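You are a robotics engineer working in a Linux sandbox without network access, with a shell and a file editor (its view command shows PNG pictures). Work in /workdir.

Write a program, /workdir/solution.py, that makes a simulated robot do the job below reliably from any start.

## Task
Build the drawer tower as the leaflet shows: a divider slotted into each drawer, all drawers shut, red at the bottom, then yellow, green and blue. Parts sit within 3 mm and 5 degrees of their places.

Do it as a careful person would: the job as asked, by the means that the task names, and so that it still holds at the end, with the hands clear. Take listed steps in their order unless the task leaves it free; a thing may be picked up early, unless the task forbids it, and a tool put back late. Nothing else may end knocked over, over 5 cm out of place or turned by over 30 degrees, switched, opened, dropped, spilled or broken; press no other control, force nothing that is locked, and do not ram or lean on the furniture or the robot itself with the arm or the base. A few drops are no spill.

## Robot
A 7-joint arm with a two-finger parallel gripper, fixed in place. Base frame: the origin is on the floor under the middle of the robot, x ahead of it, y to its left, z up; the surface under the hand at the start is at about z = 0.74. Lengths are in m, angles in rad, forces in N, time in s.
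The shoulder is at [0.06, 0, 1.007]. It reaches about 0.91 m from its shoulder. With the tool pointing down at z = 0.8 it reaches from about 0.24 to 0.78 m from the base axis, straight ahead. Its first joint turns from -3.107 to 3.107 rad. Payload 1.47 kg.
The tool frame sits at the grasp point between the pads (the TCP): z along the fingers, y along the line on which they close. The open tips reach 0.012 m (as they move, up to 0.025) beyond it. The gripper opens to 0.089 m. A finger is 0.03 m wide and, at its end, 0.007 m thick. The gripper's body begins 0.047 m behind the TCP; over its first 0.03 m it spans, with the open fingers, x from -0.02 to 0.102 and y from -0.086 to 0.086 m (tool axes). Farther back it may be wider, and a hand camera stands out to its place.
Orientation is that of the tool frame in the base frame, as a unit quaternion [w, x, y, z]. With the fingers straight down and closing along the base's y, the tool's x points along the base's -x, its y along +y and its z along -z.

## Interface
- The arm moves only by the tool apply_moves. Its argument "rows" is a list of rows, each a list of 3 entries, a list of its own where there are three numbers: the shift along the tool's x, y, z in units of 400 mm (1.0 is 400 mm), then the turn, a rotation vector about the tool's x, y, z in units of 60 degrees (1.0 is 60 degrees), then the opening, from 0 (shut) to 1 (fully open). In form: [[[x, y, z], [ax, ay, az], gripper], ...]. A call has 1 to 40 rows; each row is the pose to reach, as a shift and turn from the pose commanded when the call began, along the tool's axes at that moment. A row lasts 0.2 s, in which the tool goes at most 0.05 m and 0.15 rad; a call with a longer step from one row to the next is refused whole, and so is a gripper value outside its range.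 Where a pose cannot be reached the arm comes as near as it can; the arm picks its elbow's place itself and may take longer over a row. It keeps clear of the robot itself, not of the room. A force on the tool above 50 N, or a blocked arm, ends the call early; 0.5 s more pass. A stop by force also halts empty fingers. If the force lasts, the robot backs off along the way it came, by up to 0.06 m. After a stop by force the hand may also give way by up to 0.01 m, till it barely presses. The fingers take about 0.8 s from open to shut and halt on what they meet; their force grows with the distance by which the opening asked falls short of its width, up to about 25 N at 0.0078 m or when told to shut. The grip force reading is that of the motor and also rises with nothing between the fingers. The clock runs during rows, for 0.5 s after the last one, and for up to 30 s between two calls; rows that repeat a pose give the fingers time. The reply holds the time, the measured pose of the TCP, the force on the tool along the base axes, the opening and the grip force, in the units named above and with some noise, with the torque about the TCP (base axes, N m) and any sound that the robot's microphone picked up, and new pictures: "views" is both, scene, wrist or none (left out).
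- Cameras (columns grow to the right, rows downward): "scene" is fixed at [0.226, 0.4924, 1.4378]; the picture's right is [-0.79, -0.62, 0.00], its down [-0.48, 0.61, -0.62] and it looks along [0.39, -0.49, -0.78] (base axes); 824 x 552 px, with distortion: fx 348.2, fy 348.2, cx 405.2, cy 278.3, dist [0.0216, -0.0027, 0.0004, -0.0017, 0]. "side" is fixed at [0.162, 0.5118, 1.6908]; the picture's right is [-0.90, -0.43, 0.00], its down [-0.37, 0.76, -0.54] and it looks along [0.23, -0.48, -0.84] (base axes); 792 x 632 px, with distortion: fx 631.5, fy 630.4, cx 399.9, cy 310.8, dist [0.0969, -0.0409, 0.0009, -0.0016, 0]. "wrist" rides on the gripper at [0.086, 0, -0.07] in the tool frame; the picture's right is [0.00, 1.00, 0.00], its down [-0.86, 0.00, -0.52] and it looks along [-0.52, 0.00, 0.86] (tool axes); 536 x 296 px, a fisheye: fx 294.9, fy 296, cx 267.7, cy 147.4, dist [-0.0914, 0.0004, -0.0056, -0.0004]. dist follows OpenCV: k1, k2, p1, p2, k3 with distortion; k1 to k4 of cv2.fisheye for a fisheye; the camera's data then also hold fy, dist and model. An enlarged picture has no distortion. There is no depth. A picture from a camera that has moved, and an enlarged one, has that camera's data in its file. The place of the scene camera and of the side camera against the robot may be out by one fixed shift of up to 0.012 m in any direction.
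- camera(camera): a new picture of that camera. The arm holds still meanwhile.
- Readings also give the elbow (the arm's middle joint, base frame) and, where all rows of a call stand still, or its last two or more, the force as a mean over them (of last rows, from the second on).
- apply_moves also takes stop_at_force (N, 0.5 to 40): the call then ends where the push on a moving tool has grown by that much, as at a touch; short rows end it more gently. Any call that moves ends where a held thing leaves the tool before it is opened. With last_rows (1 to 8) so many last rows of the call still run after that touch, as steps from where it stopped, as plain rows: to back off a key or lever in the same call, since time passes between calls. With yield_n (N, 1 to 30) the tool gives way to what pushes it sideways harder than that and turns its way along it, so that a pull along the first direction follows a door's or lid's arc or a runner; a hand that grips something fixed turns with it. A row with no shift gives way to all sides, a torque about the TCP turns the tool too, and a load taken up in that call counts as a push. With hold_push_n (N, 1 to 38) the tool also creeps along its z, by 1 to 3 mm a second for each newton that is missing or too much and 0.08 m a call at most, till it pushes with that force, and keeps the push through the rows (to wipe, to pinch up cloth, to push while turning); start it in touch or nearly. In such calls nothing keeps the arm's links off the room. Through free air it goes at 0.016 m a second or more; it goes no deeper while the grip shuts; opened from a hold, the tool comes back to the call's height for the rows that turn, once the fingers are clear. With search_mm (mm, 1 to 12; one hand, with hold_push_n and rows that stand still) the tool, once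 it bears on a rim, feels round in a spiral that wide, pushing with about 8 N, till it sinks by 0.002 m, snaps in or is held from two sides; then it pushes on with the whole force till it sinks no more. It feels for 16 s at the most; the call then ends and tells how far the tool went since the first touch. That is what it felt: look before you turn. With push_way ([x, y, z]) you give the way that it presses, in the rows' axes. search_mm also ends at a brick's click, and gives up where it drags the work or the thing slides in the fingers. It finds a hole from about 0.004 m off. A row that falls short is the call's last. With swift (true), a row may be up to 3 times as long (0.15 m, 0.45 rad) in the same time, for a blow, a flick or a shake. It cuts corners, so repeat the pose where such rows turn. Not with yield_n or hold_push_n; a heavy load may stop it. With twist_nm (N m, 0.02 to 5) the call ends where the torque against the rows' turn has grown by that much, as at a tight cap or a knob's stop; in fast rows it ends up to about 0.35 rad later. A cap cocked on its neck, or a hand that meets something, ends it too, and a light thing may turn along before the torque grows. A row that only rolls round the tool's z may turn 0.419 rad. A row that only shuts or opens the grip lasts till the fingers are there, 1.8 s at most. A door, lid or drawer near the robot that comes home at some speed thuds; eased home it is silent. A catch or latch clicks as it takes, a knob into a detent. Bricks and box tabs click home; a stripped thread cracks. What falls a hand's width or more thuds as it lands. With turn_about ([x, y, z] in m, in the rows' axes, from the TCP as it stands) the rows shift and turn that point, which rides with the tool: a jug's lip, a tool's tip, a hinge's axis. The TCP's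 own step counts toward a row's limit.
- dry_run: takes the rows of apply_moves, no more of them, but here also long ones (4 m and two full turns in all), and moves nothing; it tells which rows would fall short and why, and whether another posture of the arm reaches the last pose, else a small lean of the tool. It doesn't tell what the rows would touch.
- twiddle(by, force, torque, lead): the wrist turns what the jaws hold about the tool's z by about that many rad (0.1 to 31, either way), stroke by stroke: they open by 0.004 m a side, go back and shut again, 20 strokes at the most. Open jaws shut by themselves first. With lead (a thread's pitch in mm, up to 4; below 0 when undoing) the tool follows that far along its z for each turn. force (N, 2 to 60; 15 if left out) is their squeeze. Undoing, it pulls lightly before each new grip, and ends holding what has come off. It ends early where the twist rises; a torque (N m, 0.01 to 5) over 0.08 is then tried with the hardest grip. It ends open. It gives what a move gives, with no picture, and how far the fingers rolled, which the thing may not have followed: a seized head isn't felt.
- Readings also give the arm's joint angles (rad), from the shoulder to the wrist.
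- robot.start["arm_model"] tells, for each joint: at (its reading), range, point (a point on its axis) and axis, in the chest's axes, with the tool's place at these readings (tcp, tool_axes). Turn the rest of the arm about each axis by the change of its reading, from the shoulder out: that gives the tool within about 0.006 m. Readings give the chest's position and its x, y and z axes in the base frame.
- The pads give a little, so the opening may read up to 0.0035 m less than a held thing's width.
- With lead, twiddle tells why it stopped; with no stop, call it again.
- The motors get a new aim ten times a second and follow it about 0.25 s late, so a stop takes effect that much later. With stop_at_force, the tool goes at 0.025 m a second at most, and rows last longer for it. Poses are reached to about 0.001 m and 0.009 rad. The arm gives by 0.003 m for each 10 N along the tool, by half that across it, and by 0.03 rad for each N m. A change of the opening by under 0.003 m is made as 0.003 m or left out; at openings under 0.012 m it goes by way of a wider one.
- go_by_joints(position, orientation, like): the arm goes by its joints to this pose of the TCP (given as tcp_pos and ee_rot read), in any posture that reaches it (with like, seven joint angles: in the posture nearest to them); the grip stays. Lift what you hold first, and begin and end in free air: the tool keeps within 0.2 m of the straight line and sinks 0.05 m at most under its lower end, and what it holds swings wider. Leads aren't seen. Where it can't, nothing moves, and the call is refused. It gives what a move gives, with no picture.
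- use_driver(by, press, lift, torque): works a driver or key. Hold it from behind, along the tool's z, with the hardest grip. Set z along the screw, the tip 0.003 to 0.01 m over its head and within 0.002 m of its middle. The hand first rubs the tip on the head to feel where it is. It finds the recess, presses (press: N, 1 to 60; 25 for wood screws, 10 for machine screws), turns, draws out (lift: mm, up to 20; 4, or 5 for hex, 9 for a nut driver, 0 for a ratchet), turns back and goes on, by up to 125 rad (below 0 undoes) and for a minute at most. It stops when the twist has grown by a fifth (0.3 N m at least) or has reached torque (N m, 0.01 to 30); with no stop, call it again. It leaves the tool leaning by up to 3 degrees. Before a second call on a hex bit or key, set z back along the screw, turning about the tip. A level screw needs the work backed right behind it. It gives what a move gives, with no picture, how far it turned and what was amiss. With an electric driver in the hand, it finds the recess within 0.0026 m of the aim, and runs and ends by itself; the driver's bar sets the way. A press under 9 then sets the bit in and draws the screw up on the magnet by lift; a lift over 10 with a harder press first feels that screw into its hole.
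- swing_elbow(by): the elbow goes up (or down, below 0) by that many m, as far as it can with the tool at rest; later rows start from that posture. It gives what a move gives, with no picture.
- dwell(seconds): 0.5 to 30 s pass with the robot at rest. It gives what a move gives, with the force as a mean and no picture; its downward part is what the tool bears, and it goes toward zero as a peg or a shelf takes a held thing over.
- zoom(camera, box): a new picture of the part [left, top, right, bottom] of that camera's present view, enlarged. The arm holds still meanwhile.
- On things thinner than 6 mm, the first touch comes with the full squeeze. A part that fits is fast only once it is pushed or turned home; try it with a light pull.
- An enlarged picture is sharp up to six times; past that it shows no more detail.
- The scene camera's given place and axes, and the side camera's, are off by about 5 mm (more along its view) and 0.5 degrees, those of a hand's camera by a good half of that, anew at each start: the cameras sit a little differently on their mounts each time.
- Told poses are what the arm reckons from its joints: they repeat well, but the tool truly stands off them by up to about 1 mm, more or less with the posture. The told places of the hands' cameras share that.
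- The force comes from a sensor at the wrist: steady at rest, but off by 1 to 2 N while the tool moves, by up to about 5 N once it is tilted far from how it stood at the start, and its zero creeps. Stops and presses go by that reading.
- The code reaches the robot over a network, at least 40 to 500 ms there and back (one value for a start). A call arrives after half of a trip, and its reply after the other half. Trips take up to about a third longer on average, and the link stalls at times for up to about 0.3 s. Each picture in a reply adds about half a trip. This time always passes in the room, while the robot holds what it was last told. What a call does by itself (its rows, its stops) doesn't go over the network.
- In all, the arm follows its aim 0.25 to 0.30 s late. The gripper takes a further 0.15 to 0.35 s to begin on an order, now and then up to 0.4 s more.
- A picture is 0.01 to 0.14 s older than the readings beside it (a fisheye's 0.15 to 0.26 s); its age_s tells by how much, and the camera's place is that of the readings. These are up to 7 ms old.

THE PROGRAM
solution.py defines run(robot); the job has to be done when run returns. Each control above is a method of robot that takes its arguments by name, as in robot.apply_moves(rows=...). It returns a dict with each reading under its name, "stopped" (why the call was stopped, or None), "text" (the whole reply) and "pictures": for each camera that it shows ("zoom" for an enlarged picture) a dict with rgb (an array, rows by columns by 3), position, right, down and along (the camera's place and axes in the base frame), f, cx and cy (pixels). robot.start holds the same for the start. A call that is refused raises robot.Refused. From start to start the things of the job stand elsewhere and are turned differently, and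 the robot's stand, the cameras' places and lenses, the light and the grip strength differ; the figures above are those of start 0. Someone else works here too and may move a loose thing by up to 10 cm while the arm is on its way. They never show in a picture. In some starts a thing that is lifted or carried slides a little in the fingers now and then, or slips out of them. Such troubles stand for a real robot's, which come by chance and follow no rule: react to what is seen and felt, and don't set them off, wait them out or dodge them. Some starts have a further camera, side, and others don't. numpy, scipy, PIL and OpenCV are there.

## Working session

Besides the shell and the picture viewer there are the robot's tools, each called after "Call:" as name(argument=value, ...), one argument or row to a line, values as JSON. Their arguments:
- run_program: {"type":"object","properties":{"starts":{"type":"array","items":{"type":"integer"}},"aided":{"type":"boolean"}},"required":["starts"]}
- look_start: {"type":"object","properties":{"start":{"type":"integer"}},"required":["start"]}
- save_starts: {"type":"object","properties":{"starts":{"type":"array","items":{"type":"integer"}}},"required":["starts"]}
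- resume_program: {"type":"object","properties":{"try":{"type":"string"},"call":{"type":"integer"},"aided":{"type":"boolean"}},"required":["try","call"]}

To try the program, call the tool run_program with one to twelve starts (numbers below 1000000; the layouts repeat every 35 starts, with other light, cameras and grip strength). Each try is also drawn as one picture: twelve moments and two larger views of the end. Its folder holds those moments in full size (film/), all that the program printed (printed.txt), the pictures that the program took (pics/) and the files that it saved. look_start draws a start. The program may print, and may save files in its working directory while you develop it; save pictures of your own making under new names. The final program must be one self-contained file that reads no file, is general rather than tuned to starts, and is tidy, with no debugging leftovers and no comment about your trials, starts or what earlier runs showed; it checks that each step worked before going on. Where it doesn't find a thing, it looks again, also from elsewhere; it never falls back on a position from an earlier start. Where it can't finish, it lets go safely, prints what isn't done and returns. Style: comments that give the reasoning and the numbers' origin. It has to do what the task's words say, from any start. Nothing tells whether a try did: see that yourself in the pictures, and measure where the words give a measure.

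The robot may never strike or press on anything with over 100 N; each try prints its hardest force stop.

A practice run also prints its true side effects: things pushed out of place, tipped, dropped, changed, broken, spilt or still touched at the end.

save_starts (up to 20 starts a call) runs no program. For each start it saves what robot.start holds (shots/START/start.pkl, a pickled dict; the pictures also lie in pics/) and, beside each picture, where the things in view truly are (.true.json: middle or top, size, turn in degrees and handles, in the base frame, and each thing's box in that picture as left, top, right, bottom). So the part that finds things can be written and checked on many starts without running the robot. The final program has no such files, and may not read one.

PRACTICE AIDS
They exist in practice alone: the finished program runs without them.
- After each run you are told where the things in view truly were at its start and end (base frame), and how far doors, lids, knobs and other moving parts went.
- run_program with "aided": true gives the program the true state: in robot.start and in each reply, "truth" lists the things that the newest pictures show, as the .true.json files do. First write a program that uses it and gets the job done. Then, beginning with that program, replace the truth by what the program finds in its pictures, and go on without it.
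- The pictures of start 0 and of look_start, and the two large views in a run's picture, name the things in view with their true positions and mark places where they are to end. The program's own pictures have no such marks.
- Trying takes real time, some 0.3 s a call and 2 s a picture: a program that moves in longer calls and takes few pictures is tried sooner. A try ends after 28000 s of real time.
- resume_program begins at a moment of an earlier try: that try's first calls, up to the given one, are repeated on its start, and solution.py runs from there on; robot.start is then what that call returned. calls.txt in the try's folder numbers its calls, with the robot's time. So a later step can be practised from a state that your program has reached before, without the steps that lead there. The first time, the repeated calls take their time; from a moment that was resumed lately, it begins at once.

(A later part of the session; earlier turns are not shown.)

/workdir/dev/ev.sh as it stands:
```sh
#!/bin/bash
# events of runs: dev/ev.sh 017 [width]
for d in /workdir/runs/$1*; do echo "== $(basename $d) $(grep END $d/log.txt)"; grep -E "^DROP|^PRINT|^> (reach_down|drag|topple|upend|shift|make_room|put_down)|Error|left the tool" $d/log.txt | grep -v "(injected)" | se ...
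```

Call:
run_program(
  starts=[105,106,107,108,109,110,111,112],
)

```text
start 105: the program ran to its end; ended at 949 s after 486 calls; force stops 0; side effects: none; picture: runs/037_start105/film.png
truly, at the start (base frame, m): weighted foot plate middle [0.597, 0.064, 0.749], turned -155.0 degrees; tier frame middle [0.429, 0.179, 0.763], turned -90.0 degrees; red stacking drawer middle [0.653, -0.266, 0.757], turned 22.0 degrees; black divider middle [0.343, -0.362, 0.758], turned -87.0 degrees; tier frame middle [0.43, 0.035, 0.763], turned 142.0 degrees; yellow stacking drawer middle [0.424, -0.12, 0.757], turned -87.0 degrees; black divider middle [0.379, -0.36, 0.758], turned -87.0 degrees; tier frame middle [0.606, 0.253, 0.763], turned 2.0 degrees; green stacking drawer middle [0.62, -0.092, 0.757], turned -88.0 degrees; black divider middle [0.415, -0.358, 0.758], turned -87.0 degrees; tier frame middle [0.459, 0.416, 0.763], turned -66.0 degrees; blue stacking drawer middle [0.403, -0.239, 0.757], turned -97.0 degrees; black divider middle [0.451, -0.356, 0.758], turned -87.0 degrees; tower top cover middle [0.603, -0.436, 0.754], turned 60.0 degrees; divider block middle [0.397, -0.359, 0.746], turned -87.0 degrees
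truly, at the end (base frame, m): weighted foot plate middle [0.597, 0.064, 0.749], turned -155.0 degrees; tier frame middle [0.597, 0.064, 0.855], turned 25.0 degrees; red stacking drawer middle [0.602, 0.052, 0.772], turned 25.0 degrees; black divider middle [0.596, 0.065, 0.892], turned -155.0 degrees; tier frame middle [0.597, 0.064, 0.775], turned 25.0 degrees; yellow stacking drawer middle [0.601, 0.052, 0.812], turned 25.0 degrees; black divider middle [0.596, 0.064, 0.852], turned 25.0 degrees; tier frame middle [0.597, 0.064, 0.815], turned 25.0 degrees; green stacking drawer middle [0.602, 0.052, 0.852], turned 25.0 degrees; black divider middle [0.596, 0.064, 0.812], turned 25.0 degrees; tier frame middle [0.597, 0.064, 0.895], turned 25.0 degrees; blue stacking drawer middle [0.602, 0.052, 0.892], turned 25.0 degrees; black divider middle [0.597, 0.064, 0.772], turned 25.0 degrees; tower top cover middle [0.597, 0.065, 0.926], turned 25.0 degrees

start 106: the program ran to its end; ended at 844 s after 410 calls; force stops 0; side effects: none; picture: runs/037_start106/film.png
truly, at the start (base frame, m): weighted foot plate middle [0.451, 0.024, 0.749], turned -36.0 degrees; tier frame middle [0.349, 0.185, 0.763], turned -78.0 degrees; red stacking drawer middle [0.544, -0.239, 0.757], turned -89.0 degrees; black divider middle [0.36, -0.384, 0.758], turned -81.0 degrees; tier frame middle [0.528, 0.17, 0.763], turned -95.0 degrees; yellow stacking drawer middle [0.356, -0.124, 0.757], turned -93.0 degrees; black divider middle [0.396, -0.379, 0.758], turned -81.0 degrees; tier frame middle [0.363, 0.361, 0.763], turned 42.0 degrees; green stacking drawer middle [0.549, -0.126, 0.757], turned -90.0 degrees; black divider middle [0.431, -0.373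, 0.758], turned -81.0 degrees; tier frame middle [0.546, 0.357, 0.763], turned -7.0 degrees; blue stacking drawer middle [0.36, -0.244, 0.757], turned -91.0 degrees; black divider middle [0.467, -0.367, 0.758], turned -81.0 degrees; tower top cover middle [0.708, -0.265, 0.754], turned -177.0 degrees; divider block middle [0.414, -0.376, 0.746], turned -81.0 degrees
truly, at the end (base frame, m): weighted foot plate middle [0.451, 0.024, 0.749], turned -36.0 degrees; tier frame middle [0.451, 0.023, 0.815], turned 144.0 degrees; red stacking drawer middle [0.458, 0.034, 0.772], turned 144.0 degrees; black divider middle [0.452, 0.024, 0.892], turned -36.0 degrees; tier frame middle [0.451, 0.024, 0.775], turned 144.0 degrees; yellow stacking drawer middle [0.46, 0.034, 0.812], turned 144.0 degrees; black divider middle [0.452, 0.023, 0.852], turned -36.0 degrees; tier frame middle [0.452, 0.023, 0.895], turned 144.0 degrees; green stacking drawer middle [0.459, 0.034, 0.852], turned 144.0 degrees; black divider middle [0.452, 0.023, 0.812], turned -36.0 degrees; tier frame middle [0.452, 0.023, 0.855], turned 144.0 degrees; blue stacking drawer middle [0.459, 0.034, 0.892], turned 144.0 degrees; black divider middle [0.45, 0.024, 0.772], turned -36.0 degrees; tower top cover middle [0.452, 0.024, 0.926], turned 144.0 degrees
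truly, parts that move: door lever turns from 0 (shut) to 40 (open) degrees: -0 at the start, -0 to -0 on the way, -0 at the end

start 107: the program ran to its end; ended at 724 s after 409 calls; force stops 0; side effects: none; picture: runs/037_start107/film.png
truly, at the start (base frame, m): weighted foot plate middle [0.705, -0.071, 0.749], turned -116.0 degrees; tier frame middle [0.478, 0.067, 0.763], turned -58.0 degrees; red stacking drawer middle [0.712, -0.38, 0.757], turned 164.0 degrees; black divider middle [0.474, -0.455, 0.758], turned -90.0 degrees; tier frame middle [0.678, 0.07, 0.763], turned -95.0 degrees; yellow stacking drawer middle [0.504, -0.185, 0.757], turned -108.0 degrees; black divider middle [0.51, -0.455, 0.758], turned -90.0 degrees; tier frame middle [0.546, 0.3, 0.763], turned -92.0 degrees; green stacking drawer middle [0.714, -0.219, 0.757], turned -98.0 degrees; black divider middle [0.546, -0.455, 0.758], turned -90.0 degrees; tier frame middle [0.733, 0.213, 0.763], turned 93.0 degrees; blue stacking drawer middle [0.527, -0.321, 0.757], turned -79.0 degrees; black divider middle [0.582, -0.455, 0.758], turned -90.0 degrees; tower top cover middle [0.733, -0.553, 0.754], turned 125.0 degrees; divider block middle [0.528, -0.455, 0.746], turned -90.0 degrees
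truly, at the end (base frame, m): weighted foot plate middle [0.705, -0.071, 0.749], turned -116.0 degrees; tier frame middle [0.704, -0.072, 0.815], turned -116.0 degrees; red stacking drawer middle [0.693, -0.066, 0.772], turned -116.0 degrees; black divider middle [0.704, -0.072, 0.892], turned -116.0 degrees; tier frame middle [0.704, -0.071, 0.775], turned -116.0 degrees; yellow stacking drawer middle [0.693, -0.066, 0.812], turned -116.0 degrees; black divider middle [0.704, -0.072, 0.812], turned -116.0 degrees; tier frame middle [0.704, -0.072, 0.855], turned -116.0 degrees; green stacking drawer middle [0.692, -0.066, 0.852], turned -116.0 degrees; black divider middle [0.704, -0.071, 0.772], turned -116.0 degrees; tier frame middle [0.704, -0.072, 0.895], turned -116.0 degrees; blue stacking drawer middle [0.692, -0.066, 0.892], turned -116.0 degrees; black divider middle [0.703, -0.071, 0.852], turned 64.0 degrees; tower top cover middle [0.704, -0.072, 0.926], turned -116.0 degrees
truly, parts that move: door lever turns from 0 (shut) to 40 (open) degrees: -0 at the start, -0 to -0 on the way, -0 at the end

start 108: the program ran to its end; ended at 824 s after 433 calls; force stops 0; side effects: none; picture: runs/037_start108/film.png
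truly, at the start (base frame, m): weighted foot plate middle [0.535, 0.025, 0.749], turned -43.0 degrees; tier frame middle [0.338, 0.155, 0.763], turned -132.0 degrees; red stacking drawer middle [0.575, -0.265, 0.757], turned -78.0 degrees; black divider middle [0.331, -0.367, 0.758], turned -100.0 degrees; tier frame middle [0.514, 0.185, 0.763], turned -113.0 degrees; yellow stacking drawer middle [0.35, -0.093, 0.757], turned -51.0 degrees; black divider middle [0.366, -0.374, 0.758], turned -100.0 degrees; tier frame middle [0.354, 0.439, 0.763], turned -150.0 degrees; green stacking drawer middle [0.529, -0.133, 0.757], turned -90.0 degrees; black divider middle [0.401, -0.38, 0.758], turned -100.0 degrees; tier frame middle [0.531, 0.365, 0.763], turned 23.0 degrees; blue stacking drawer middle [0.401, -0.241, 0.757], turned -92.0 degrees; black divider middle [0.437, -0.387, 0.758], turned -100.0 degrees; tower top cover middle [0.676, -0.408, 0.754], turned -14.0 degrees
truly, at the end (base frame, m): weighted foot plate middle [0.535, 0.025, 0.749], turned -43.0 degrees; tier frame middle [0.535, 0.024, 0.815], turned 137.0 degrees; red stacking drawer middle [0.543, 0.035, 0.772], turned 137.0 degrees; black divider middle [0.535, 0.024, 0.892], turned -43.0 degrees; tier frame middle [0.535, 0.025, 0.775], turned 137.0 degrees; yellow stacking drawer middle [0.544, 0.033, 0.812], turned 137.0 degrees; black divider middle [0.536, 0.024, 0.852], turned -43.0 degrees; tier frame middle [0.535, 0.024, 0.895], turned 137.0 degrees; green stacking drawer middle [0.544, 0.034, 0.852], turned 137.0 degrees; black divider middle [0.535, 0.024, 0.812], turned -43.0 degrees; tier frame middle [0.535, 0.024, 0.855], turned 137.0 degrees; blue stacking drawer middle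 [0.544, 0.034, 0.892], turned 137.0 degrees; black divider middle [0.534, 0.025, 0.772], turned -43.0 degrees; tower top cover middle [0.535, 0.025, 0.926], turned -43.0 degrees; drawer tower leaflet middle [0.776, 0.04, 0.873], turned -103.0 degrees
truly, parts that move: door lever turns from 0 (shut) to 40 (open) degrees: -0 at the start, -0 to -0 on the way, -0 at the end

start 109: the program ran to its end; ended at 1287 s after 636 calls; force stops 0; side effects: none; picture: runs/037_start109/film.png
truly, at the start (base frame, m): weighted foot plate middle [0.737, 0.08, 0.749], turned -85.0 degrees; tier frame middle [0.547, 0.1, 0.763], turned -20.0 degrees; red stacking drawer middle [0.852, -0.196, 0.757], turned -84.0 degrees; black divider middle [0.504, -0.345, 0.758], turned -80.0 degrees; tier frame middle [0.703, 0.222, 0.763], turned -101.0 degrees; yellow stacking drawer middle [0.607, -0.054, 0.757], turned 87.0 degrees; black divider middle [0.539, -0.338, 0.758], turned -80.0 degrees; tier frame middle [0.563, 0.371, 0.763], turned 135.0 degrees; green stacking drawer middle [0.771, -0.061, 0.757], turned 102.0 degrees; black divider middle [0.575, -0.332, 0.758], turned -80.0 degrees; tier frame middle [0.713, 0.471, 0.763], turned -179.0 degrees; blue stacking drawer middle [0.637, -0.201, 0.757], turned -109.0 degrees; black divider middle [0.61, -0.326, 0.758], turned -80.0 degrees; tower top cover middle [0.832, -0.406, 0.754], turned -90.0 degrees; divider block middle [0.557, -0.335, 0.746], turned -80.0 degrees
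truly, at the end (base frame, m): weighted foot plate middle [0.713, 0.078, 0.749], turned -85.0 degrees; tier frame middle [0.713, 0.078, 0.775], turned -85.0 degrees; red stacking drawer middle [0.7, 0.076, 0.772], turned -85.0 degrees; black divider middle [0.714, 0.077, 0.892], turned -84.0 degrees; tier frame middle [0.714, 0.077, 0.815], turned -85.0 degrees; yellow stacking drawer middle [0.701, 0.076, 0.812], turned -85.0 degrees; black divider middle [0.714, 0.077, 0.852], turned -84.0 degrees; tier frame middle [0.714, 0.077, 0.855], turned -84.0 degrees; green stacking drawer middle [0.701, 0.076, 0.852], turned -84.0 degrees; black divider middle [0.714, 0.077, 0.812], turned -85.0 degrees; tier frame middle [0.714, 0.077, 0.895], turned -84.0 degrees; blue stacking drawer middle [0.701, 0.077, 0.892], turned -84.0 degrees; black divider middle [0.713, 0.078, 0.772], turned -85.0 degrees; tower top cover middle [0.714, 0.078, 0.926], turned -84.0 degrees
truly, parts that move: door lever turns from 0 (shut) to 40 (open) degrees: -0 at the start, -0 to -0 on the way, -0 at the end

start 110: the program ran to its end; ended at 676 s after 389 calls; force stops 0; side effects: none; picture: runs/037_start110/film.png
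truly, at the start (base frame, m): weighted foot plate middle [0.65, 0.018, 0.749], turned 111.0 degrees; tier frame middle [0.494, 0.025, 0.763], turned -164.0 degrees; red stacking drawer middle [0.818, -0.26, 0.757], turned -135.0 degrees; black divider middle [0.441, -0.357, 0.758], turned -103.0 degrees; tier frame middle [0.666, 0.178, 0.763], turned -146.0 degrees; yellow stacking drawer middle [0.464, -0.112, 0.757], turned -87.0 degrees; black divider middle [0.477, -0.365, 0.758], turned -103.0 degrees; tier frame middle [0.491, 0.303, 0.763], turned 45.0 degrees; green stacking drawer middle [0.645, -0.139, 0.757], turned -89.0 degrees; black divider middle [0.512, -0.373, 0.758], turned -103.0 degrees; tier frame middle [0.642, 0.351, 0.763], turned -1.0 degrees; blue stacking drawer middle [0.443, -0.234, 0.757], turned -96.0 degrees; black divider middle [0.547, -0.382, 0.758], turned -103.0 degrees; tower top cover middle [0.678, -0.439, 0.754], turned 58.0 degrees; divider block middle [0.494, -0.369, 0.746], turned -103.0 degrees
truly, at the end (base frame, m): weighted foot plate middle [0.65, 0.018, 0.749], turned 111.0 degrees; tier frame middle [0.65, 0.018, 0.775], turned -69.0 degrees; red stacking drawer middle [0.638, 0.013, 0.772], turned -69.0 degrees; black divider middle [0.65, 0.018, 0.812], turned -69.0 degrees; tier frame middle [0.651, 0.017, 0.815], turned -69.0 degrees; yellow stacking drawer middle [0.638, 0.013, 0.812], turned -69.0 degrees; black divider middle [0.651, 0.017, 0.772], turned -69.0 degrees; tier frame middle [0.651, 0.017, 0.855], turned -69.0 degrees; green stacking drawer middle [0.638, 0.013, 0.852], turned -69.0 degrees; black divider middle [0.65, 0.018, 0.852], turned -69.0 degrees; tier frame middle [0.651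, 0.018, 0.895], turned -69.0 degrees; blue stacking drawer middle [0.638, 0.014, 0.892], turned -69.0 degrees; black divider middle [0.651, 0.018, 0.892], turned -69.0 degrees; tower top cover middle [0.651, 0.018, 0.926], turned 111.0 degrees

start 111: the program ran to its end; ended at 946 s after 421 calls; force stops 0; side effects: none; picture: runs/037_start111/film.png
truly, at the start (base frame, m): weighted foot plate middle [0.639, -0.017, 0.749], turned 63.0 degrees; tier frame middle [0.471, 0.061, 0.763], turned -104.0 degrees; red stacking drawer middle [0.626, -0.286, 0.757], turned -82.0 degrees; black divider middle [0.426, -0.432, 0.758], turned -73.0 degrees; tier frame middle [0.652, 0.14, 0.763], turned 7.0 degrees; yellow stacking drawer middle [0.461, -0.112, 0.757], turned -102.0 degrees; black divider middle [0.461, -0.422, 0.758], turned -73.0 degrees; tier frame middle [0.475, 0.325, 0.763], turned 96.0 degrees; green stacking drawer middle [0.656, -0.16, 0.757], turned -83.0 degrees; black divider middle [0.495, -0.412, 0.758], turned -73.0 degrees; tier frame middle [0.664, 0.328, 0.763], turned 155.0 degrees; blue stacking drawer middle [0.45, -0.237, 0.757], turned 90.0 degrees; black divider middle [0.529, -0.401, 0.758], turned -73.0 degrees; tower top cover middle [0.716, -0.444, 0.754], turned 141.0 degrees; divider block middle [0.478, -0.417, 0.746], turned -73.0 degrees
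truly, at the end (base frame, m): weighted foot plate middle [0.639, -0.017, 0.749], turned 63.0 degrees; tier frame middle [0.639, -0.017, 0.775], turned -117.0 degrees; red stacking drawer middle [0.627, -0.011, 0.772], turned -117.0 degrees; black divider middle [0.639, -0.016, 0.892], turned 63.0 degrees; tier frame middle [0.639, -0.017, 0.815], turned -117.0 degrees; yellow stacking drawer middle [0.628, -0.011, 0.812], turned -117.0 degrees; black divider middle [0.639, -0.017, 0.852], turned -117.0 degrees; tier frame middle [0.639, -0.017, 0.855], turned -117.0 degrees; green stacking drawer middle [0.628, -0.01, 0.852], turned -117.0 degrees; black divider middle [0.639, -0.017, 0.812], turned -117.0 degrees; tier frame middle [0.639, -0.017, 0.895], turned -117.0 degrees; blue stacking drawer middle [0.627, -0.01, 0.892], turned -117.0 degrees; black divider middle [0.638, -0.018, 0.772], turned -117.0 degrees; tower top cover middle [0.639, -0.016, 0.926], turned 63.0 degrees

start 112: the program ran to its end; ended at 848 s after 395 calls; force stops 0; side effects: none; picture: runs/037_start112/film.png
truly, at the start (base frame, m): weighted foot plate middle [0.535, -0.008, 0.749], turned 80.0 degrees; tier frame middle [0.339, 0.128, 0.763], turned -152.0 degrees; red stacking drawer middle [0.591, -0.309, 0.757], turned -89.0 degrees; black divider middle [0.314, -0.42, 0.758], turned -95.0 degrees; tier frame middle [0.583, 0.143, 0.763], turned -75.0 degrees; yellow stacking drawer middle [0.368, -0.049, 0.757], turned -3.0 degrees; black divider middle [0.35, -0.423, 0.758], turned -95.0 degrees; tier frame middle [0.365, 0.346, 0.763], turned -98.0 degrees; green stacking drawer middle [0.532, -0.162, 0.757], turned -85.0 degrees;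 black divider middle [0.386, -0.426, 0.758], turned -95.0 degrees; tier frame middle [0.653, 0.307, 0.763], turned -40.0 degrees; blue stacking drawer middle [0.352, -0.278, 0.757], turned -109.0 degrees; black divider middle [0.422, -0.429, 0.758], turned -95.0 degrees; tower top cover middle [0.61, -0.47, 0.754], turned -127.0 degrees; drawer tower leaflet middle [0.789, -0.057, 0.873], turned -90.0 degrees
truly, at the end (base frame, m): weighted foot plate middle [0.535, -0.008, 0.749], turned 80.0 degrees; tier frame middle [0.536, -0.009, 0.775], turned -100.0 degrees; red stacking drawer middle [0.523, -0.006, 0.772], turned -100.0 degrees; black divider middle [0.537, -0.009, 0.892], turned -100.0 degrees; tier frame middle [0.536, -0.009, 0.815], turned -100.0 degrees; yellow stacking drawer middle [0.523, -0.007, 0.812], turned -100.0 degrees; black divider middle [0.535, -0.009, 0.852], turned -100.0 degrees; tier frame middle [0.536, -0.009, 0.855], turned -100.0 degrees; green stacking drawer middle [0.522, -0.007, 0.852], turned -100.0 degrees; black divider middle [0.536, -0.009, 0.812], turned -100.0 degrees; tier frame middle [0.536, -0.009, 0.895], turned -100.0 degrees; blue stacking drawer middle [0.524, -0.007, 0.892], turned -100.0 degrees; black divider middle [0.536, -0.008, 0.772], turned -100.0 degrees; tower top cover middle [0.537, -0.009, 0.926], turned -100.0 degrees
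truly, parts that move: door lever turns from 0 (shut) to 40 (open) degrees: -0 at the start, -0 to -0 on the way, -0 at the end
```

```bash
cd /workdir; dev/ev.sh 037 100; for d in runs/037_*; do echo $d; grep -h -E "Setback|built" $d/printed.txt; done
```

```text
== 037_start105 END 14 clock 949.3 cpu 105

NATURAL t=598;Setback: a move ended early: stopped in row 20: the held thing left the tool.;f 0.65 tilt 1.56 [ 484. -250.  742.];[reach_down];f 0.68 tilt 1.48 [ 485. -267.  742.];[reach_down];f 0.66 tilt 1.55 [ 486. -270.  741.];[reach_down];f 0.49 tilt 0.01 [ 485. -220.  754.];The tower is built.;
== 037_start106 END 14 clock 843.8 cpu 86
Setback: the green drawer is not where it was.;The tower is built.;
== 037_start107 END 14 clock 723.9 cpu 79
[shift];[shift];[shift];The tower is built.;
== 037_start108 END 14 clock 824.0 cpu 81
[shift];[shift];The tower is built.;
== 037_start109 END 14 clock 1286.8 cpu 146
[shift];
NATURAL t=508;Setback: a move ended early: stopped in row 18: the held thing left the tool.;f 0.51 tilt 0.01 [586. 275. 764.];[shift];[shift];
NATURAL t=786;Setback: a move ended early: stopped in row 9: the held thing left the tool.;f 0.54 tilt 0.01 [712. 473. 763.];[shift];[shift];
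NATURAL t=1104;Setback: a move ended early: stopped in row 8: the held thing left the tool.;f 0.74 tilt 0.00 [ 827. -405.  753.];[shift];The tower is built.;
== 037_start110 END 14 clock 675.5 cpu 77
Setback: the blue drawer is not where it was.;The tower is built.;
== 037_start111 END 14 clock 946.1 cpu 86
Setback: the green drawer is not where it was.;[shift];The tower is built.;
== 037_start112 END 14 clock 847.5 cpu 79
Setback: the yellow drawer is not where it was.;The tower is built.;
runs/037_start105
runs/037_start106
runs/037_start107
runs/037_start108
runs/037_start109
runs/037_start110
runs/037_start111
runs/037_start112
```

```bash
cd /workdir; sed -n 295,490p dev/src/50_job.py
```

```text
                break
        if shape is DRAWER and fit.match < 1.5 * SURE:
            # It may have swung down about its knob, farther than a fit finds its way.
            knob = pose((0, -70 * MM, 15 * MM))
            swung = (raised(start, -8 * MM) @ knob @ pose(turn=(-angle, 0, 0)) @ inv(knob) for angle in (0.35, 0.7))
            fit = max([fit, *(fit_from(fit_from(T, 8 * MM).T, 2 * MM) for T in swung)], key=lambda fit: fit.match)
        if fit.match < SURE:
            return None
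        self.load.T = inv(tool) @ fit.T
        return view

    # -- picking and putting down

    def candidates(self, name):
        """The parts of that name, each with the other things that are in its way."""
        parts = [(part, self.things(part)) for part in self.loose if part.name == name]
        if name == 'divider' and self.block and not parts:
            for y in self.slots:
                rest = Thing('block', block_with(tuple(slot for slot in self.slots if slot != y)), self.block.T)
                divider = Thing(name, DIVIDER, rest.T @ pose((0, y * MM, 4 * MM)))
                parts.append((divider, self.things(self.block) + [rest]))
        return parts

    def pick(self, part, grip):
        """Lifts a part. Gives False if a close look shows it the other way round than thought."""
        arm = self.arm
        seen = part if part in self.loose else self.block
        within = inv(seen.T) @ part.T
        self.travel(part.T @ grip.hover, grip.opening)
        # The height is left a little free here as at the tower, so that the camera's errors cancel.
        basis = freedoms([4 * MM, 4 * MM, 1.5 * MM], [0, 0, 0.04]) if seen.standing else any_way(4 * MM, 0.04)
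        if seen.shape is DIVIDER:
            basis = freedoms([MM, 3 * MM, 0], [0, 0, 0.04], seen.T[:3, :3])
        start = levelled(seen.T, TABLE) if seen.standing else seen.T
        views = [self.look_at(seen)]
        fit = either_way(seen.shape, start, views, basis, self.things(seen))
        if fit.match < SURE:
            raise Trouble(f'the {seen.name} is not where it was')
        seen.T = fit.T
        if gap(fit.T, start)[1] > 1:
            return False
        part.T = seen.T @ within
        if part.shape is not DIVIDER:
            self.hues[part.name] = np.median(face_hues(part.shape, part.T, views, self.things(part)), 0)
        arm.line(part.T @ grip.hover)
        if not arm.feel(part.T @ grip.T, 5):
            raise Trouble(f'the fingers met something on their way to the {part.name}')
        arm.grip(0)
        self.load, self.grip, self.origin = Thing(part.name, part.shape, inv(arm.tool) @ part.T), grip, part.T
        self.load.T[1, 3] = inv(grip.T)[1, 3]          # closing has centred it between the pads
        if seen is part:
            self.loose.remove(part)
        if not self.holds() or (seen is part and self.measure_load() is None):
            self.let_go()
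            raise Trouble(f'the fingers did not close on the {part.name}')
        if seen is not part:
            self.slots = tuple(y for y in self.slots if abs(y * MM - within[1, 3]) > MM)
            seen.shape = block_with(self.slots)
        down, clear, up = (part.T @ raised(grip.T, height) for height in (0, 0.012, CARRY))
        arm.go(straight(down, clear, 0.004) + straight(clear, up, 0.015))
        self.measure_load()
        if gap(self.load.T, inv(grip.T))[1] > 0.35:          # it then hangs by the very tips
            raise Trouble(f'the {part.name} has swung down in the fingers')
        return True

    def let_go(self):
        arm, on_end = self.arm, self.load.shape is not DIVIDER and tilt_of(self.held().T) > 1
        arm.grip(self.grip.opening)
        self.load = None
        if on_end:                       # rising fingers would catch a drawer's front
            arm.line(arm.aim @ WITHDRAWN, 0.01)
        arm.rise(0.045)

    def park(self, place):
        """Stands the part in the hand on the table."""
        self.travel(self.tool_for(raised(place, CARRY)))
        # A part that cannot be measured may hang lower than thought, and so touch down early.
        slack = 4 * MM if self.measure_load() else 0.025
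        self.arm.line(self.tool_for(raised(place, CARRY)))
        self.arm.feel(self.tool_for(raised(place, -MM)), 3)
        self.measure_load()
        part = self.held()
        if part.middle[2] - part.shape.middle[2] > TABLE + slack:
            self.taken.append(Thing('', part.shape, place))
            raise Trouble(f'something stands where the {part.name} was to be put down')
        self.loose.append(Thing(part.name, part.shape, levelled(part.T, TABLE)))
        self.let_go()

    def put_down(self):
        """Parks the part in the hand near where it came from, as it now lies in the fingers."""
        grip = Grip(inv(self.load.T), self.grip.width, self.grip.opening)
        place = levelled(self.origin, TABLE)
        things = self.things() + self.taken
        if not can_park(self.load.shape, grip, place, things, 2 * MM):
            way = plan_parking(Thing('', self.load.shape, place), [(0, grip)], things, [], self.ground)[1]
            place = place if way is None else way[1]
        self.park(place)

    def shift(self, part, goal=None, away_from=None):
        """Moves a part to a free place, from which it is easy to take to its goal if it has one."""
        things = self.things(part)
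        keep_out = [Thing('', TOWER_YARD, thing.T) for thing in (self.tower[0], away_from)] if away_from else []
        holds = list(itertools.islice(usable_grips(part, things), 5))
        way = plan_parking(part, holds, things, keep_out + self.taken, self.ground, goal)[1]
        if way is not None and self.pick(part, way[0]):
            self.park(way[1])
        return way is not None

    def fetch(self, goal):
        """Gets the next part into the hand, by way of the table where need be; gives its seat."""
        for _ in range(6):
            plans = []
            for part, things in self.candidates(goal.name):
                cost, way = plan_direct(part.T, goal, things)
                # Parts near the tower go first, which makes room there.
                plans.append((cost + 2 * norm(part.middle - apply(self.tower[0].T, np.array([0, -0.1, 0]))),
                              cost, part, way))
            if not plans:
                raise Trouble(f'no {goal.name} is to be seen')
            _, cost, part, way = min(plans, key=lambda plan: plan[0])
            least, ideal = goal.best([self.leaflet, *self.tower])
            if ideal is None:
                break
            if cost > least + 0.55 and part.shape is not DIVIDER and self.shift(part, goal):
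                continue
            if way is not None:
                seat = self.sight(goal, *way)
                if self.pick(part, way[0]):
                    return seat
            elif not self.make_room(part, goal, *ideal):
                break
        raise Trouble(f'no way to take the {goal.name} to the tower')

    def make_room(self, part, goal, grip, seat):
        """Moves aside a loose part that is in the hand's way, at the tower or at this part."""
        needs = [(stops(seat, grip, goal.rise), grip)]
        needs += [(stops(part.T, hold, CARRY), hold)
                  for _, hold in itertools.islice(usable_grips(part, [self.leaflet, *self.tower]), 3)]
        return any(self.shift(other, away_from=part)
                   for poses, hold in needs for other in list(self.loose)
                   if other not in (part, self.block) and not roomy(poses, hold.opening, [other]))

    # -- building in

    def sight(self, goal, grip, seat):
        """Measures the top tier before a part in the hand hides it, and gives the seat as it then is.

        The hand is turned as it will be with the part, so the camera's errors cancel.
        """
        base, T = goal.base, raised(seat @ grip.T, goal.rise)
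        ahead = np.cross(T[:3, 1], UP)
        centred = pose(0.7 * ahead * ((base.middle - T[:3, 3]) @ ahead)) @ T
        if Posture(centred).strain < np.inf and roomy([centred], NARROW, self.things()):
            T = centred
        self.travel(T, NARROW)
        views, within = [self.look_at(base)], inv(base.T) @ seat

        def fit_of(thing, T, basis=freedoms([3 * MM, 3 * MM, 1.5 * MM], [0, 0, 0.02])):
            return Fit(thing.shape, T, views, basis, self.things(thing))

        frame, *contents = self.top_tier
        # Half of its edges still match when it has slid along the others, so a wider search has its say.
        near, far = fit_of(frame, frame.T), fit_of(frame, fit_of(frame, frame.T, on_level(15 * MM, 0.06)).T)
        fit = far if far.match > near.match + 0.1 else near
        if fit.match < SURE:
            raise Trouble(f'the {frame.name} is not where it was')
        push = fit.T @ inv(frame.T)
        for thing in self.tower if fit is far else self.top_tier:
            thing.T = push @ thing.T
        if contents:
            drawer, shut = contents[0], Goal(contents[0].name, frame)
            slide = freedoms([MM, 6 * MM, 0.5 * MM], [0, 0, 0.005], frame.T[:3, :3])
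            fit = max((fit_of(drawer, shut.home @ pose((0, -out, 0)), slide) for out in (4 * MM, 14 * MM)),
                      key=lambda fit: fit.match)
            if fit.match < SURE:
                raise Trouble(f'the {drawer.name} is not where it was')
            # Sight is good to about 1 mm; what three pushes have not mended is left if it is within bounds.
            if shut.open_by(fit.T) > (1.5 if drawer.pushes < 3 else 2.4) * MM:
                self.push_home(drawer, shut, fit.T)
                raise Trouble(f'the {drawer.name} had come open')
            drawer.T = fit_of(drawer, fit.T).T
        return base.T @ within

    def push_home(self, drawer, goal, T):
        """Shuts a drawer that stands open at T; a divider that goes in askew may draw it along."""
        arm, way = self.arm, goal.best(self.things(*self.top_tier[1:]))[1]
        drawer.pushes += 1
        if way is None:
            return
        grip, knob = way[0], T @ pose((0, -3 * MM, 0))         # farther from its front than at a pick
        self.travel(knob @ grip.hover, grip.opening)
        if arm.feel(knob @ grip.T, 3):
            arm.grip(0)
            arm.feel(pose(goal.home[:3, 1] * goal.open_by(T) + 0.6 * MM * UP) @ arm.aim, 2.5)
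            arm.grip(grip.opening)
        arm.rise(0.045)
```

```bash
cd /workdir; cat build.sh; cat dev/src/10_geometry.py
```

```text
#!/bin/bash
cd /workdir; if [ "$1" = final ]; then cat dev/src/*.py > solution.py; else cat dev/src/*.py dev/hook.py > solution.py; fi; python3 -m py_compile solution.py && wc -l solution.py
"""Builds the drawer tower: on the foot plate, four times frame, drawer and divider, then the cover.

Every part is modelled as a few boxes. The hand camera finds the parts by matching the edges of
these models, and measures each part again in the fingers. A small planner picks a grip that the
arm can reach both on the table and at the tower. Parts are lowered by touch and checked by sight.
After any setback the table is surveyed anew, and a fallen part is searched for and stood up again.
Lengths are in m, save for the tables of dimensions, which are in mm.
"""
import itertools
from contextlib import suppress
from functools import lru_cache

import cv2
import numpy as np
from scipy import fft
from scipy.spatial.transform import Rotation

MM = 1e-3
TABLE = 0.74                     # height of the table top, as given for the job
UP = np.array([0.0, 0.0, 1.0])
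inv = np.linalg.inv
norm = np.linalg.norm


class Trouble(Exception):
    """A step did not work; the text says what was seen or felt."""


# ---------------------------------------------------------------- poses (4 x 4 matrices)

def pose(position=(0, 0, 0), turn=(0, 0, 0)):
    """A pose from a position and a rotation vector or matrix."""
    T = np.eye(4)
    T[:3, :3] = turn if np.ndim(turn) == 2 else Rotation.from_rotvec(turn).as_matrix()
    T[:3, 3] = position
    return T


def flat(x, y, z, yaw):
    return pose((x, y, z), (0, 0, yaw))


def downward(position, yaw, lean=0.0):
    """Fingers down, the camera towards yaw, the tips swung towards the camera's side by lean."""
    return pose(position, (0, 0, yaw)) @ pose(turn=(np.pi, 0, 0)) @ pose(turn=(0, lean, 0))


def raised(T, height):
    return pose((0, 0, height)) @ T


def levelled(T, z):
    """The nearest level pose, at the height z."""
    return flat(*T[:2, 3], z, yaw_of(T))


def apply(T, points):
    return points @ T[:3, :3].T + T[:3, 3]


def turn_of(T):
    return Rotation.from_matrix(T[:3, :3]).as_rotvec()


def yaw_of(T):
    return np.arctan2(T[1, 0], T[0, 0])


def tilt_of(T):
    return np.arccos(np.clip(T[2, 2], -1, 1))


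def unit(vectors):
    return vectors / (norm(vectors, axis=-1, keepdims=True) + 1e-12)


def wrap(angle):
    return (angle + np.pi) % (2 * np.pi) - np.pi


def gap(A, B):
    """Distance and angle between two poses."""
    D = inv(A) @ B
    return norm(D[:3, 3]), norm(turn_of(D))


def twist(v):
    """The pose for a small shift v[:3] and turn v[3:]."""
    return pose(v[:3], v[3:])


# ---------------------------------------------------------------- shapes

def mirror_x(box):
    return [box, [-box[1], -box[0], *box[2:]]]


def mirror_y(box):
    return [box, [*box[:2], -box[3], -box[2], *box[4:]]]


def corners(box):
    return [b for half in mirror_x(box) for b in mirror_y(half)]


class Solid:
    """A union of boxes, each given as x0, x1, y0, y1, z0, z1 in mm."""

    def __init__(self, boxes):
        self.boxes = boxes
        limits = np.array(boxes, float).reshape(-1, 3, 2) * MM
        self.lo, self.hi = limits[:, :, 0], limits[:, :, 1]
        low, high = self.lo.min(0), self.hi.max(0)
        self.middle, self.size = (low + high) / 2, high - low
        self.radius = norm(self.size) / 2
        self.hull = np.array(list(itertools.product(*zip(low, high))))

    def contains(self, points):
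        return ((points[:, None] > self.lo) & (points[:, None] < self.hi)).all(2).any(1)

    def distance(self, points):
        """Distance of each point from the solid; below zero inside it."""
        out = np.maximum(self.lo - points[:, None], points[:, None] - self.hi)
        return (norm(np.maximum(out, 0), axis=2) + np.minimum(out.max(2), 0)).min(1)

    def entry(self, eye, rays):
        """How far along each ray the solid begins, in lengths of that ray; inf where it misses."""
        rays = np.where(np.abs(rays) < 1e-9, 1e-9, rays)[:, None]
        a, b = (self.lo - eye) / rays, (self.hi - eye) / rays
        first, last = np.minimum(a, b).max(2), np.maximum(a, b).min(2)
        return np.where((first < last) & (last > 0), first, np.inf).min(1)

    def skin(self, pitch):
        """Points on the faces of the boxes, at most pitch apart."""
        points = []
        for lo, hi in zip(self.lo, self.hi):
            axes = [np.linspace(a, b, int(np.ceil((b - a) / pitch)) + 1) for a, b in zip(lo, hi)]
            grid = np.stack(np.meshgrid(*axes), -1).reshape(-1, 3)
            points.append(grid[((grid == lo) | (grid == hi)).any(1)])
        return np.vstack(points)


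class Shape(Solid):
    """A part's model: its boxes, points along their edges, and the heights of its rims (mm).

    Pegs are round, so their boxes take up room but give no edges. The body is the box that
    makes its main corners.
    """

    def __init__(self, boxes, rims, pegs=(), body=None, two_way=False, pitch=3 * MM):
        super().__init__([*boxes, *pegs])
        self.body = Solid([body] if body else boxes).hull
        self.rims = np.array(rims) * MM
        self.two_way = two_way               # looks the same after half a turn
        points, ways = [], []
        for lo, hi in zip(self.lo[:len(boxes)], self.hi):
            for axis in range(3):
                count = max(3, int((hi[axis] - lo[axis]) / pitch))
                along = lo[axis] + (np.arange(count) + 0.5) / count * (hi[axis] - lo[axis])
                u, v = (axis + 1) % 3, (axis + 2) % 3
                for a, b in itertools.product((lo[u], hi[u]), (lo[v], hi[v])):
                    line = np.zeros((count, 3))
                    line[:, axis], line[:, u], line[:, v] = along, a, b
                    points.append(line)
                    ways += [axis] * count
        points, ways, axes = np.vstack(points), np.array(ways), np.eye(3)
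        # A true edge has matter in one or three of the four quarters round it; a seam has two.
        filled = sum(self.contains(points + 0.2 * MM * (a * axes[(ways + 1) % 3] + b * axes[(ways + 2) % 3]))
                     .astype(int) for a, b in itertools.product((-1, 1), repeat=2))
        keep = filled % 2 == 1
        self.points, self.ways, self.convex = points[keep], axes[ways[keep]], filled[keep] == 1
        self.surface = self.skin(8 * MM)


# The dimensions were measured on enlarged hand-camera pictures of the parts, to about 0.2 mm.
# Each origin is on the underside; the front is towards -y. A drawer's origin is the point that
# lies over the middle of its frame when it is shut.
PLATE = Shape([[-51, 51, -63, 63, 0, 10.6]], [10.6],                    # up to its bevel; it is 12 thick
              corners([39, 44, 51, 56, 10.6, 19]), two_way=True)
FRAME = Shape(corners([36.1, 47, 48.1, 59, 0, 40]) + mirror_x([44.1, 47, -48.1, 48.1, 0, 40])
              + [[-36.1, 36.1, 56.1, 59, 0, 40], [-36.1, 36.1, -59, 56.1, 0, 3]]
              + mirror_x([36.1, 38.3, -48.1, 48.1, 0, 6.6]), [40], corners([39, 44, 51, 56, 40, 47]))
DRAWER = Shape(mirror_x([32.4, 35.3, -59, 54.6, 0, 32.8])
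               + [[-32.4, 32.4, 51.7, 54.6, 0, 32.8], [-32.4, 32.4, -59, 51.7, 0, 2.8],
                  [-43.6, 43.6, -61.7, -59, 0, 34.8], [-11.7, 11.7, -78.8, -61.7, 10.3, 24.2]]
               + mirror_x([28.8, 32.4, 2.0, 5.1, 2.8, 29.7]) + mirror_x([28.8, 32.4, -4.1, -1.0, 2.8, 29.7]),
               [33.8], body=[-35.3, 35.3, -59, 54.6, 0, 32.8])
DIVIDER = Shape([[-31.6, 31.6, -1.2, 1.2, 0, 28]], [28], two_way=True, pitch=1 * MM)
COVER = Shape([[-47, 47, -59, 59, 0, 11], [-2, 2, -56, 56, 11, 28]]
              + mirror_x([44.3, 47, -59, 59, 11, 18.9]) + mirror_y([-44.3, 44.3, 56.2, 59, 11, 18.9]),
              [18.9, 28], body=[-47, 47, -59, 59, 0, 18.9], two_way=True)
BLOCK_SLOTS = (-54, -18, 18, 54)            # y of the slots in the dividers' block
# The leaflet is an A3 sheet, taken as its four ruled rows; its easel is all the room behind it.
LEAFLET = Shape([[-210, 210, 0, 0.5, a + 0.5, b - 0.5] for a, b in ((0, 97), (97, 183), (183, 270), (270, 299))],
                [0, 97, 183, 270, 299], pitch=6 * MM)
EASEL = Solid([[-210, 210, 0, 160, -5, 300]])
LEAFLET_LEAN = pose((0, 0, 5 * MM), (-np.radians(30), 0, 0))


def same_poses(shape, T):
    """The poses in which a part looks and fits just as it does at T."""
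    poses = [T, T @ flat(0, 0, 0, np.pi)] if shape.two_way else [T]
    return poses + ([U @ pose((0, 0, shape.size[2]), (np.pi, 0, 0)) for U in poses] if shape is DIVIDER else [])


def alike(shape, A, B, distance, angle):
    return any(d < distance and a < angle for d, a in (gap(A, T) for T in same_poses(shape, B)))


@lru_cache(None)
def block_with(slots):
    """The block with dividers in these slots."""
    return Shape([[-42, 42, -72, 72, 0, 12.6]] + [[-31.6, 31.6, y - 1.2, y + 1.2, 12.6, 32] for y in slots],
                 [12.6, 32] if slots else [12.6], two_way=set(slots) == {-y for y in slots})


TIP_BY_OPENING = ([0, 12.7, 26.7, 44, 70.8, 88.8], [24.3, 25, 24.6, 23.4, 18, 12.2])
FULL_OPENING = 0.0888


def tip_reach(opening):
    """How far the tips stand out beyond the TCP; measured by touching the table."""
    return np.interp(opening / MM, *TIP_BY_OPENING) * MM


@lru_cache(None)
def hand(opening_mm):
    """The gripper in the tool frame, from its given outline and from pictures of it."""
    y, tip = opening_mm / 2, tip_reach(opening_mm * MM) / MM
    link = 57 + 0.36 * opening_mm
    return Solid(mirror_y([-15, 15, y, y + 7.5, tip - 42, tip])              # pads
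                 + mirror_y([-8, 8, y + 7, y + 14.5, tip - 42, tip - 8])     # their backs
                 + mirror_y([-14, 14, y, y + 22, -47, tip - 42])             # knuckles
                 + [[-7, 7, -link, link, -90, tip - 55], [-27, 27, -55, 55, -150, -47]])


# The camera with its bracket, the box opposite it, and the flange.
HAND_FITTINGS = Solid([[66, 103, -22, 22, -92, -52], [30, 80, -10, 10, -118, -80],
                       [-55, -27, -18, 18, -112, -70], [-40, 40, -40, 40, -200, -120]])


@lru_cache(None)
def hand_points(opening_mm):
    """Points all over the hand, and the room each needs: little for the fingers, known best."""
    gripper = hand(opening_mm)
    fingers = Solid(gripper.boxes[:4]).skin(8 * MM)
    rest = np.vstack([Solid(gripper.boxes[4:]).skin(18 * MM), HAND_FITTINGS.skin(18 * MM)])
    return np.vstack([fingers, rest]), np.r_[np.full(len(fingers), 2 * MM), np.full(len(rest), 8 * MM)]


class Thing:
    """A part or a piece of furniture with its pose, as last seen."""

    def __init__(self, name, shape, T):
        self.name, self.shape, self.T = name, shape, T
        self.fell_at = None              # where to search again, while this pose is a doubtful find
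        self.pushes = 0                  # how often, as a drawer, it has had to be pushed home again
        self.match = 0.0                 # of the picture that gave this pose in the hand

    @property
    def middle(self):
        return apply(self.T, self.shape.middle)

    @property
    def standing(self):
        """Whether it stands upright on the table itself."""
        return tilt_of(self.T) < 0.035 and self.T[2, 3] < TABLE + 2.5 * MM
```

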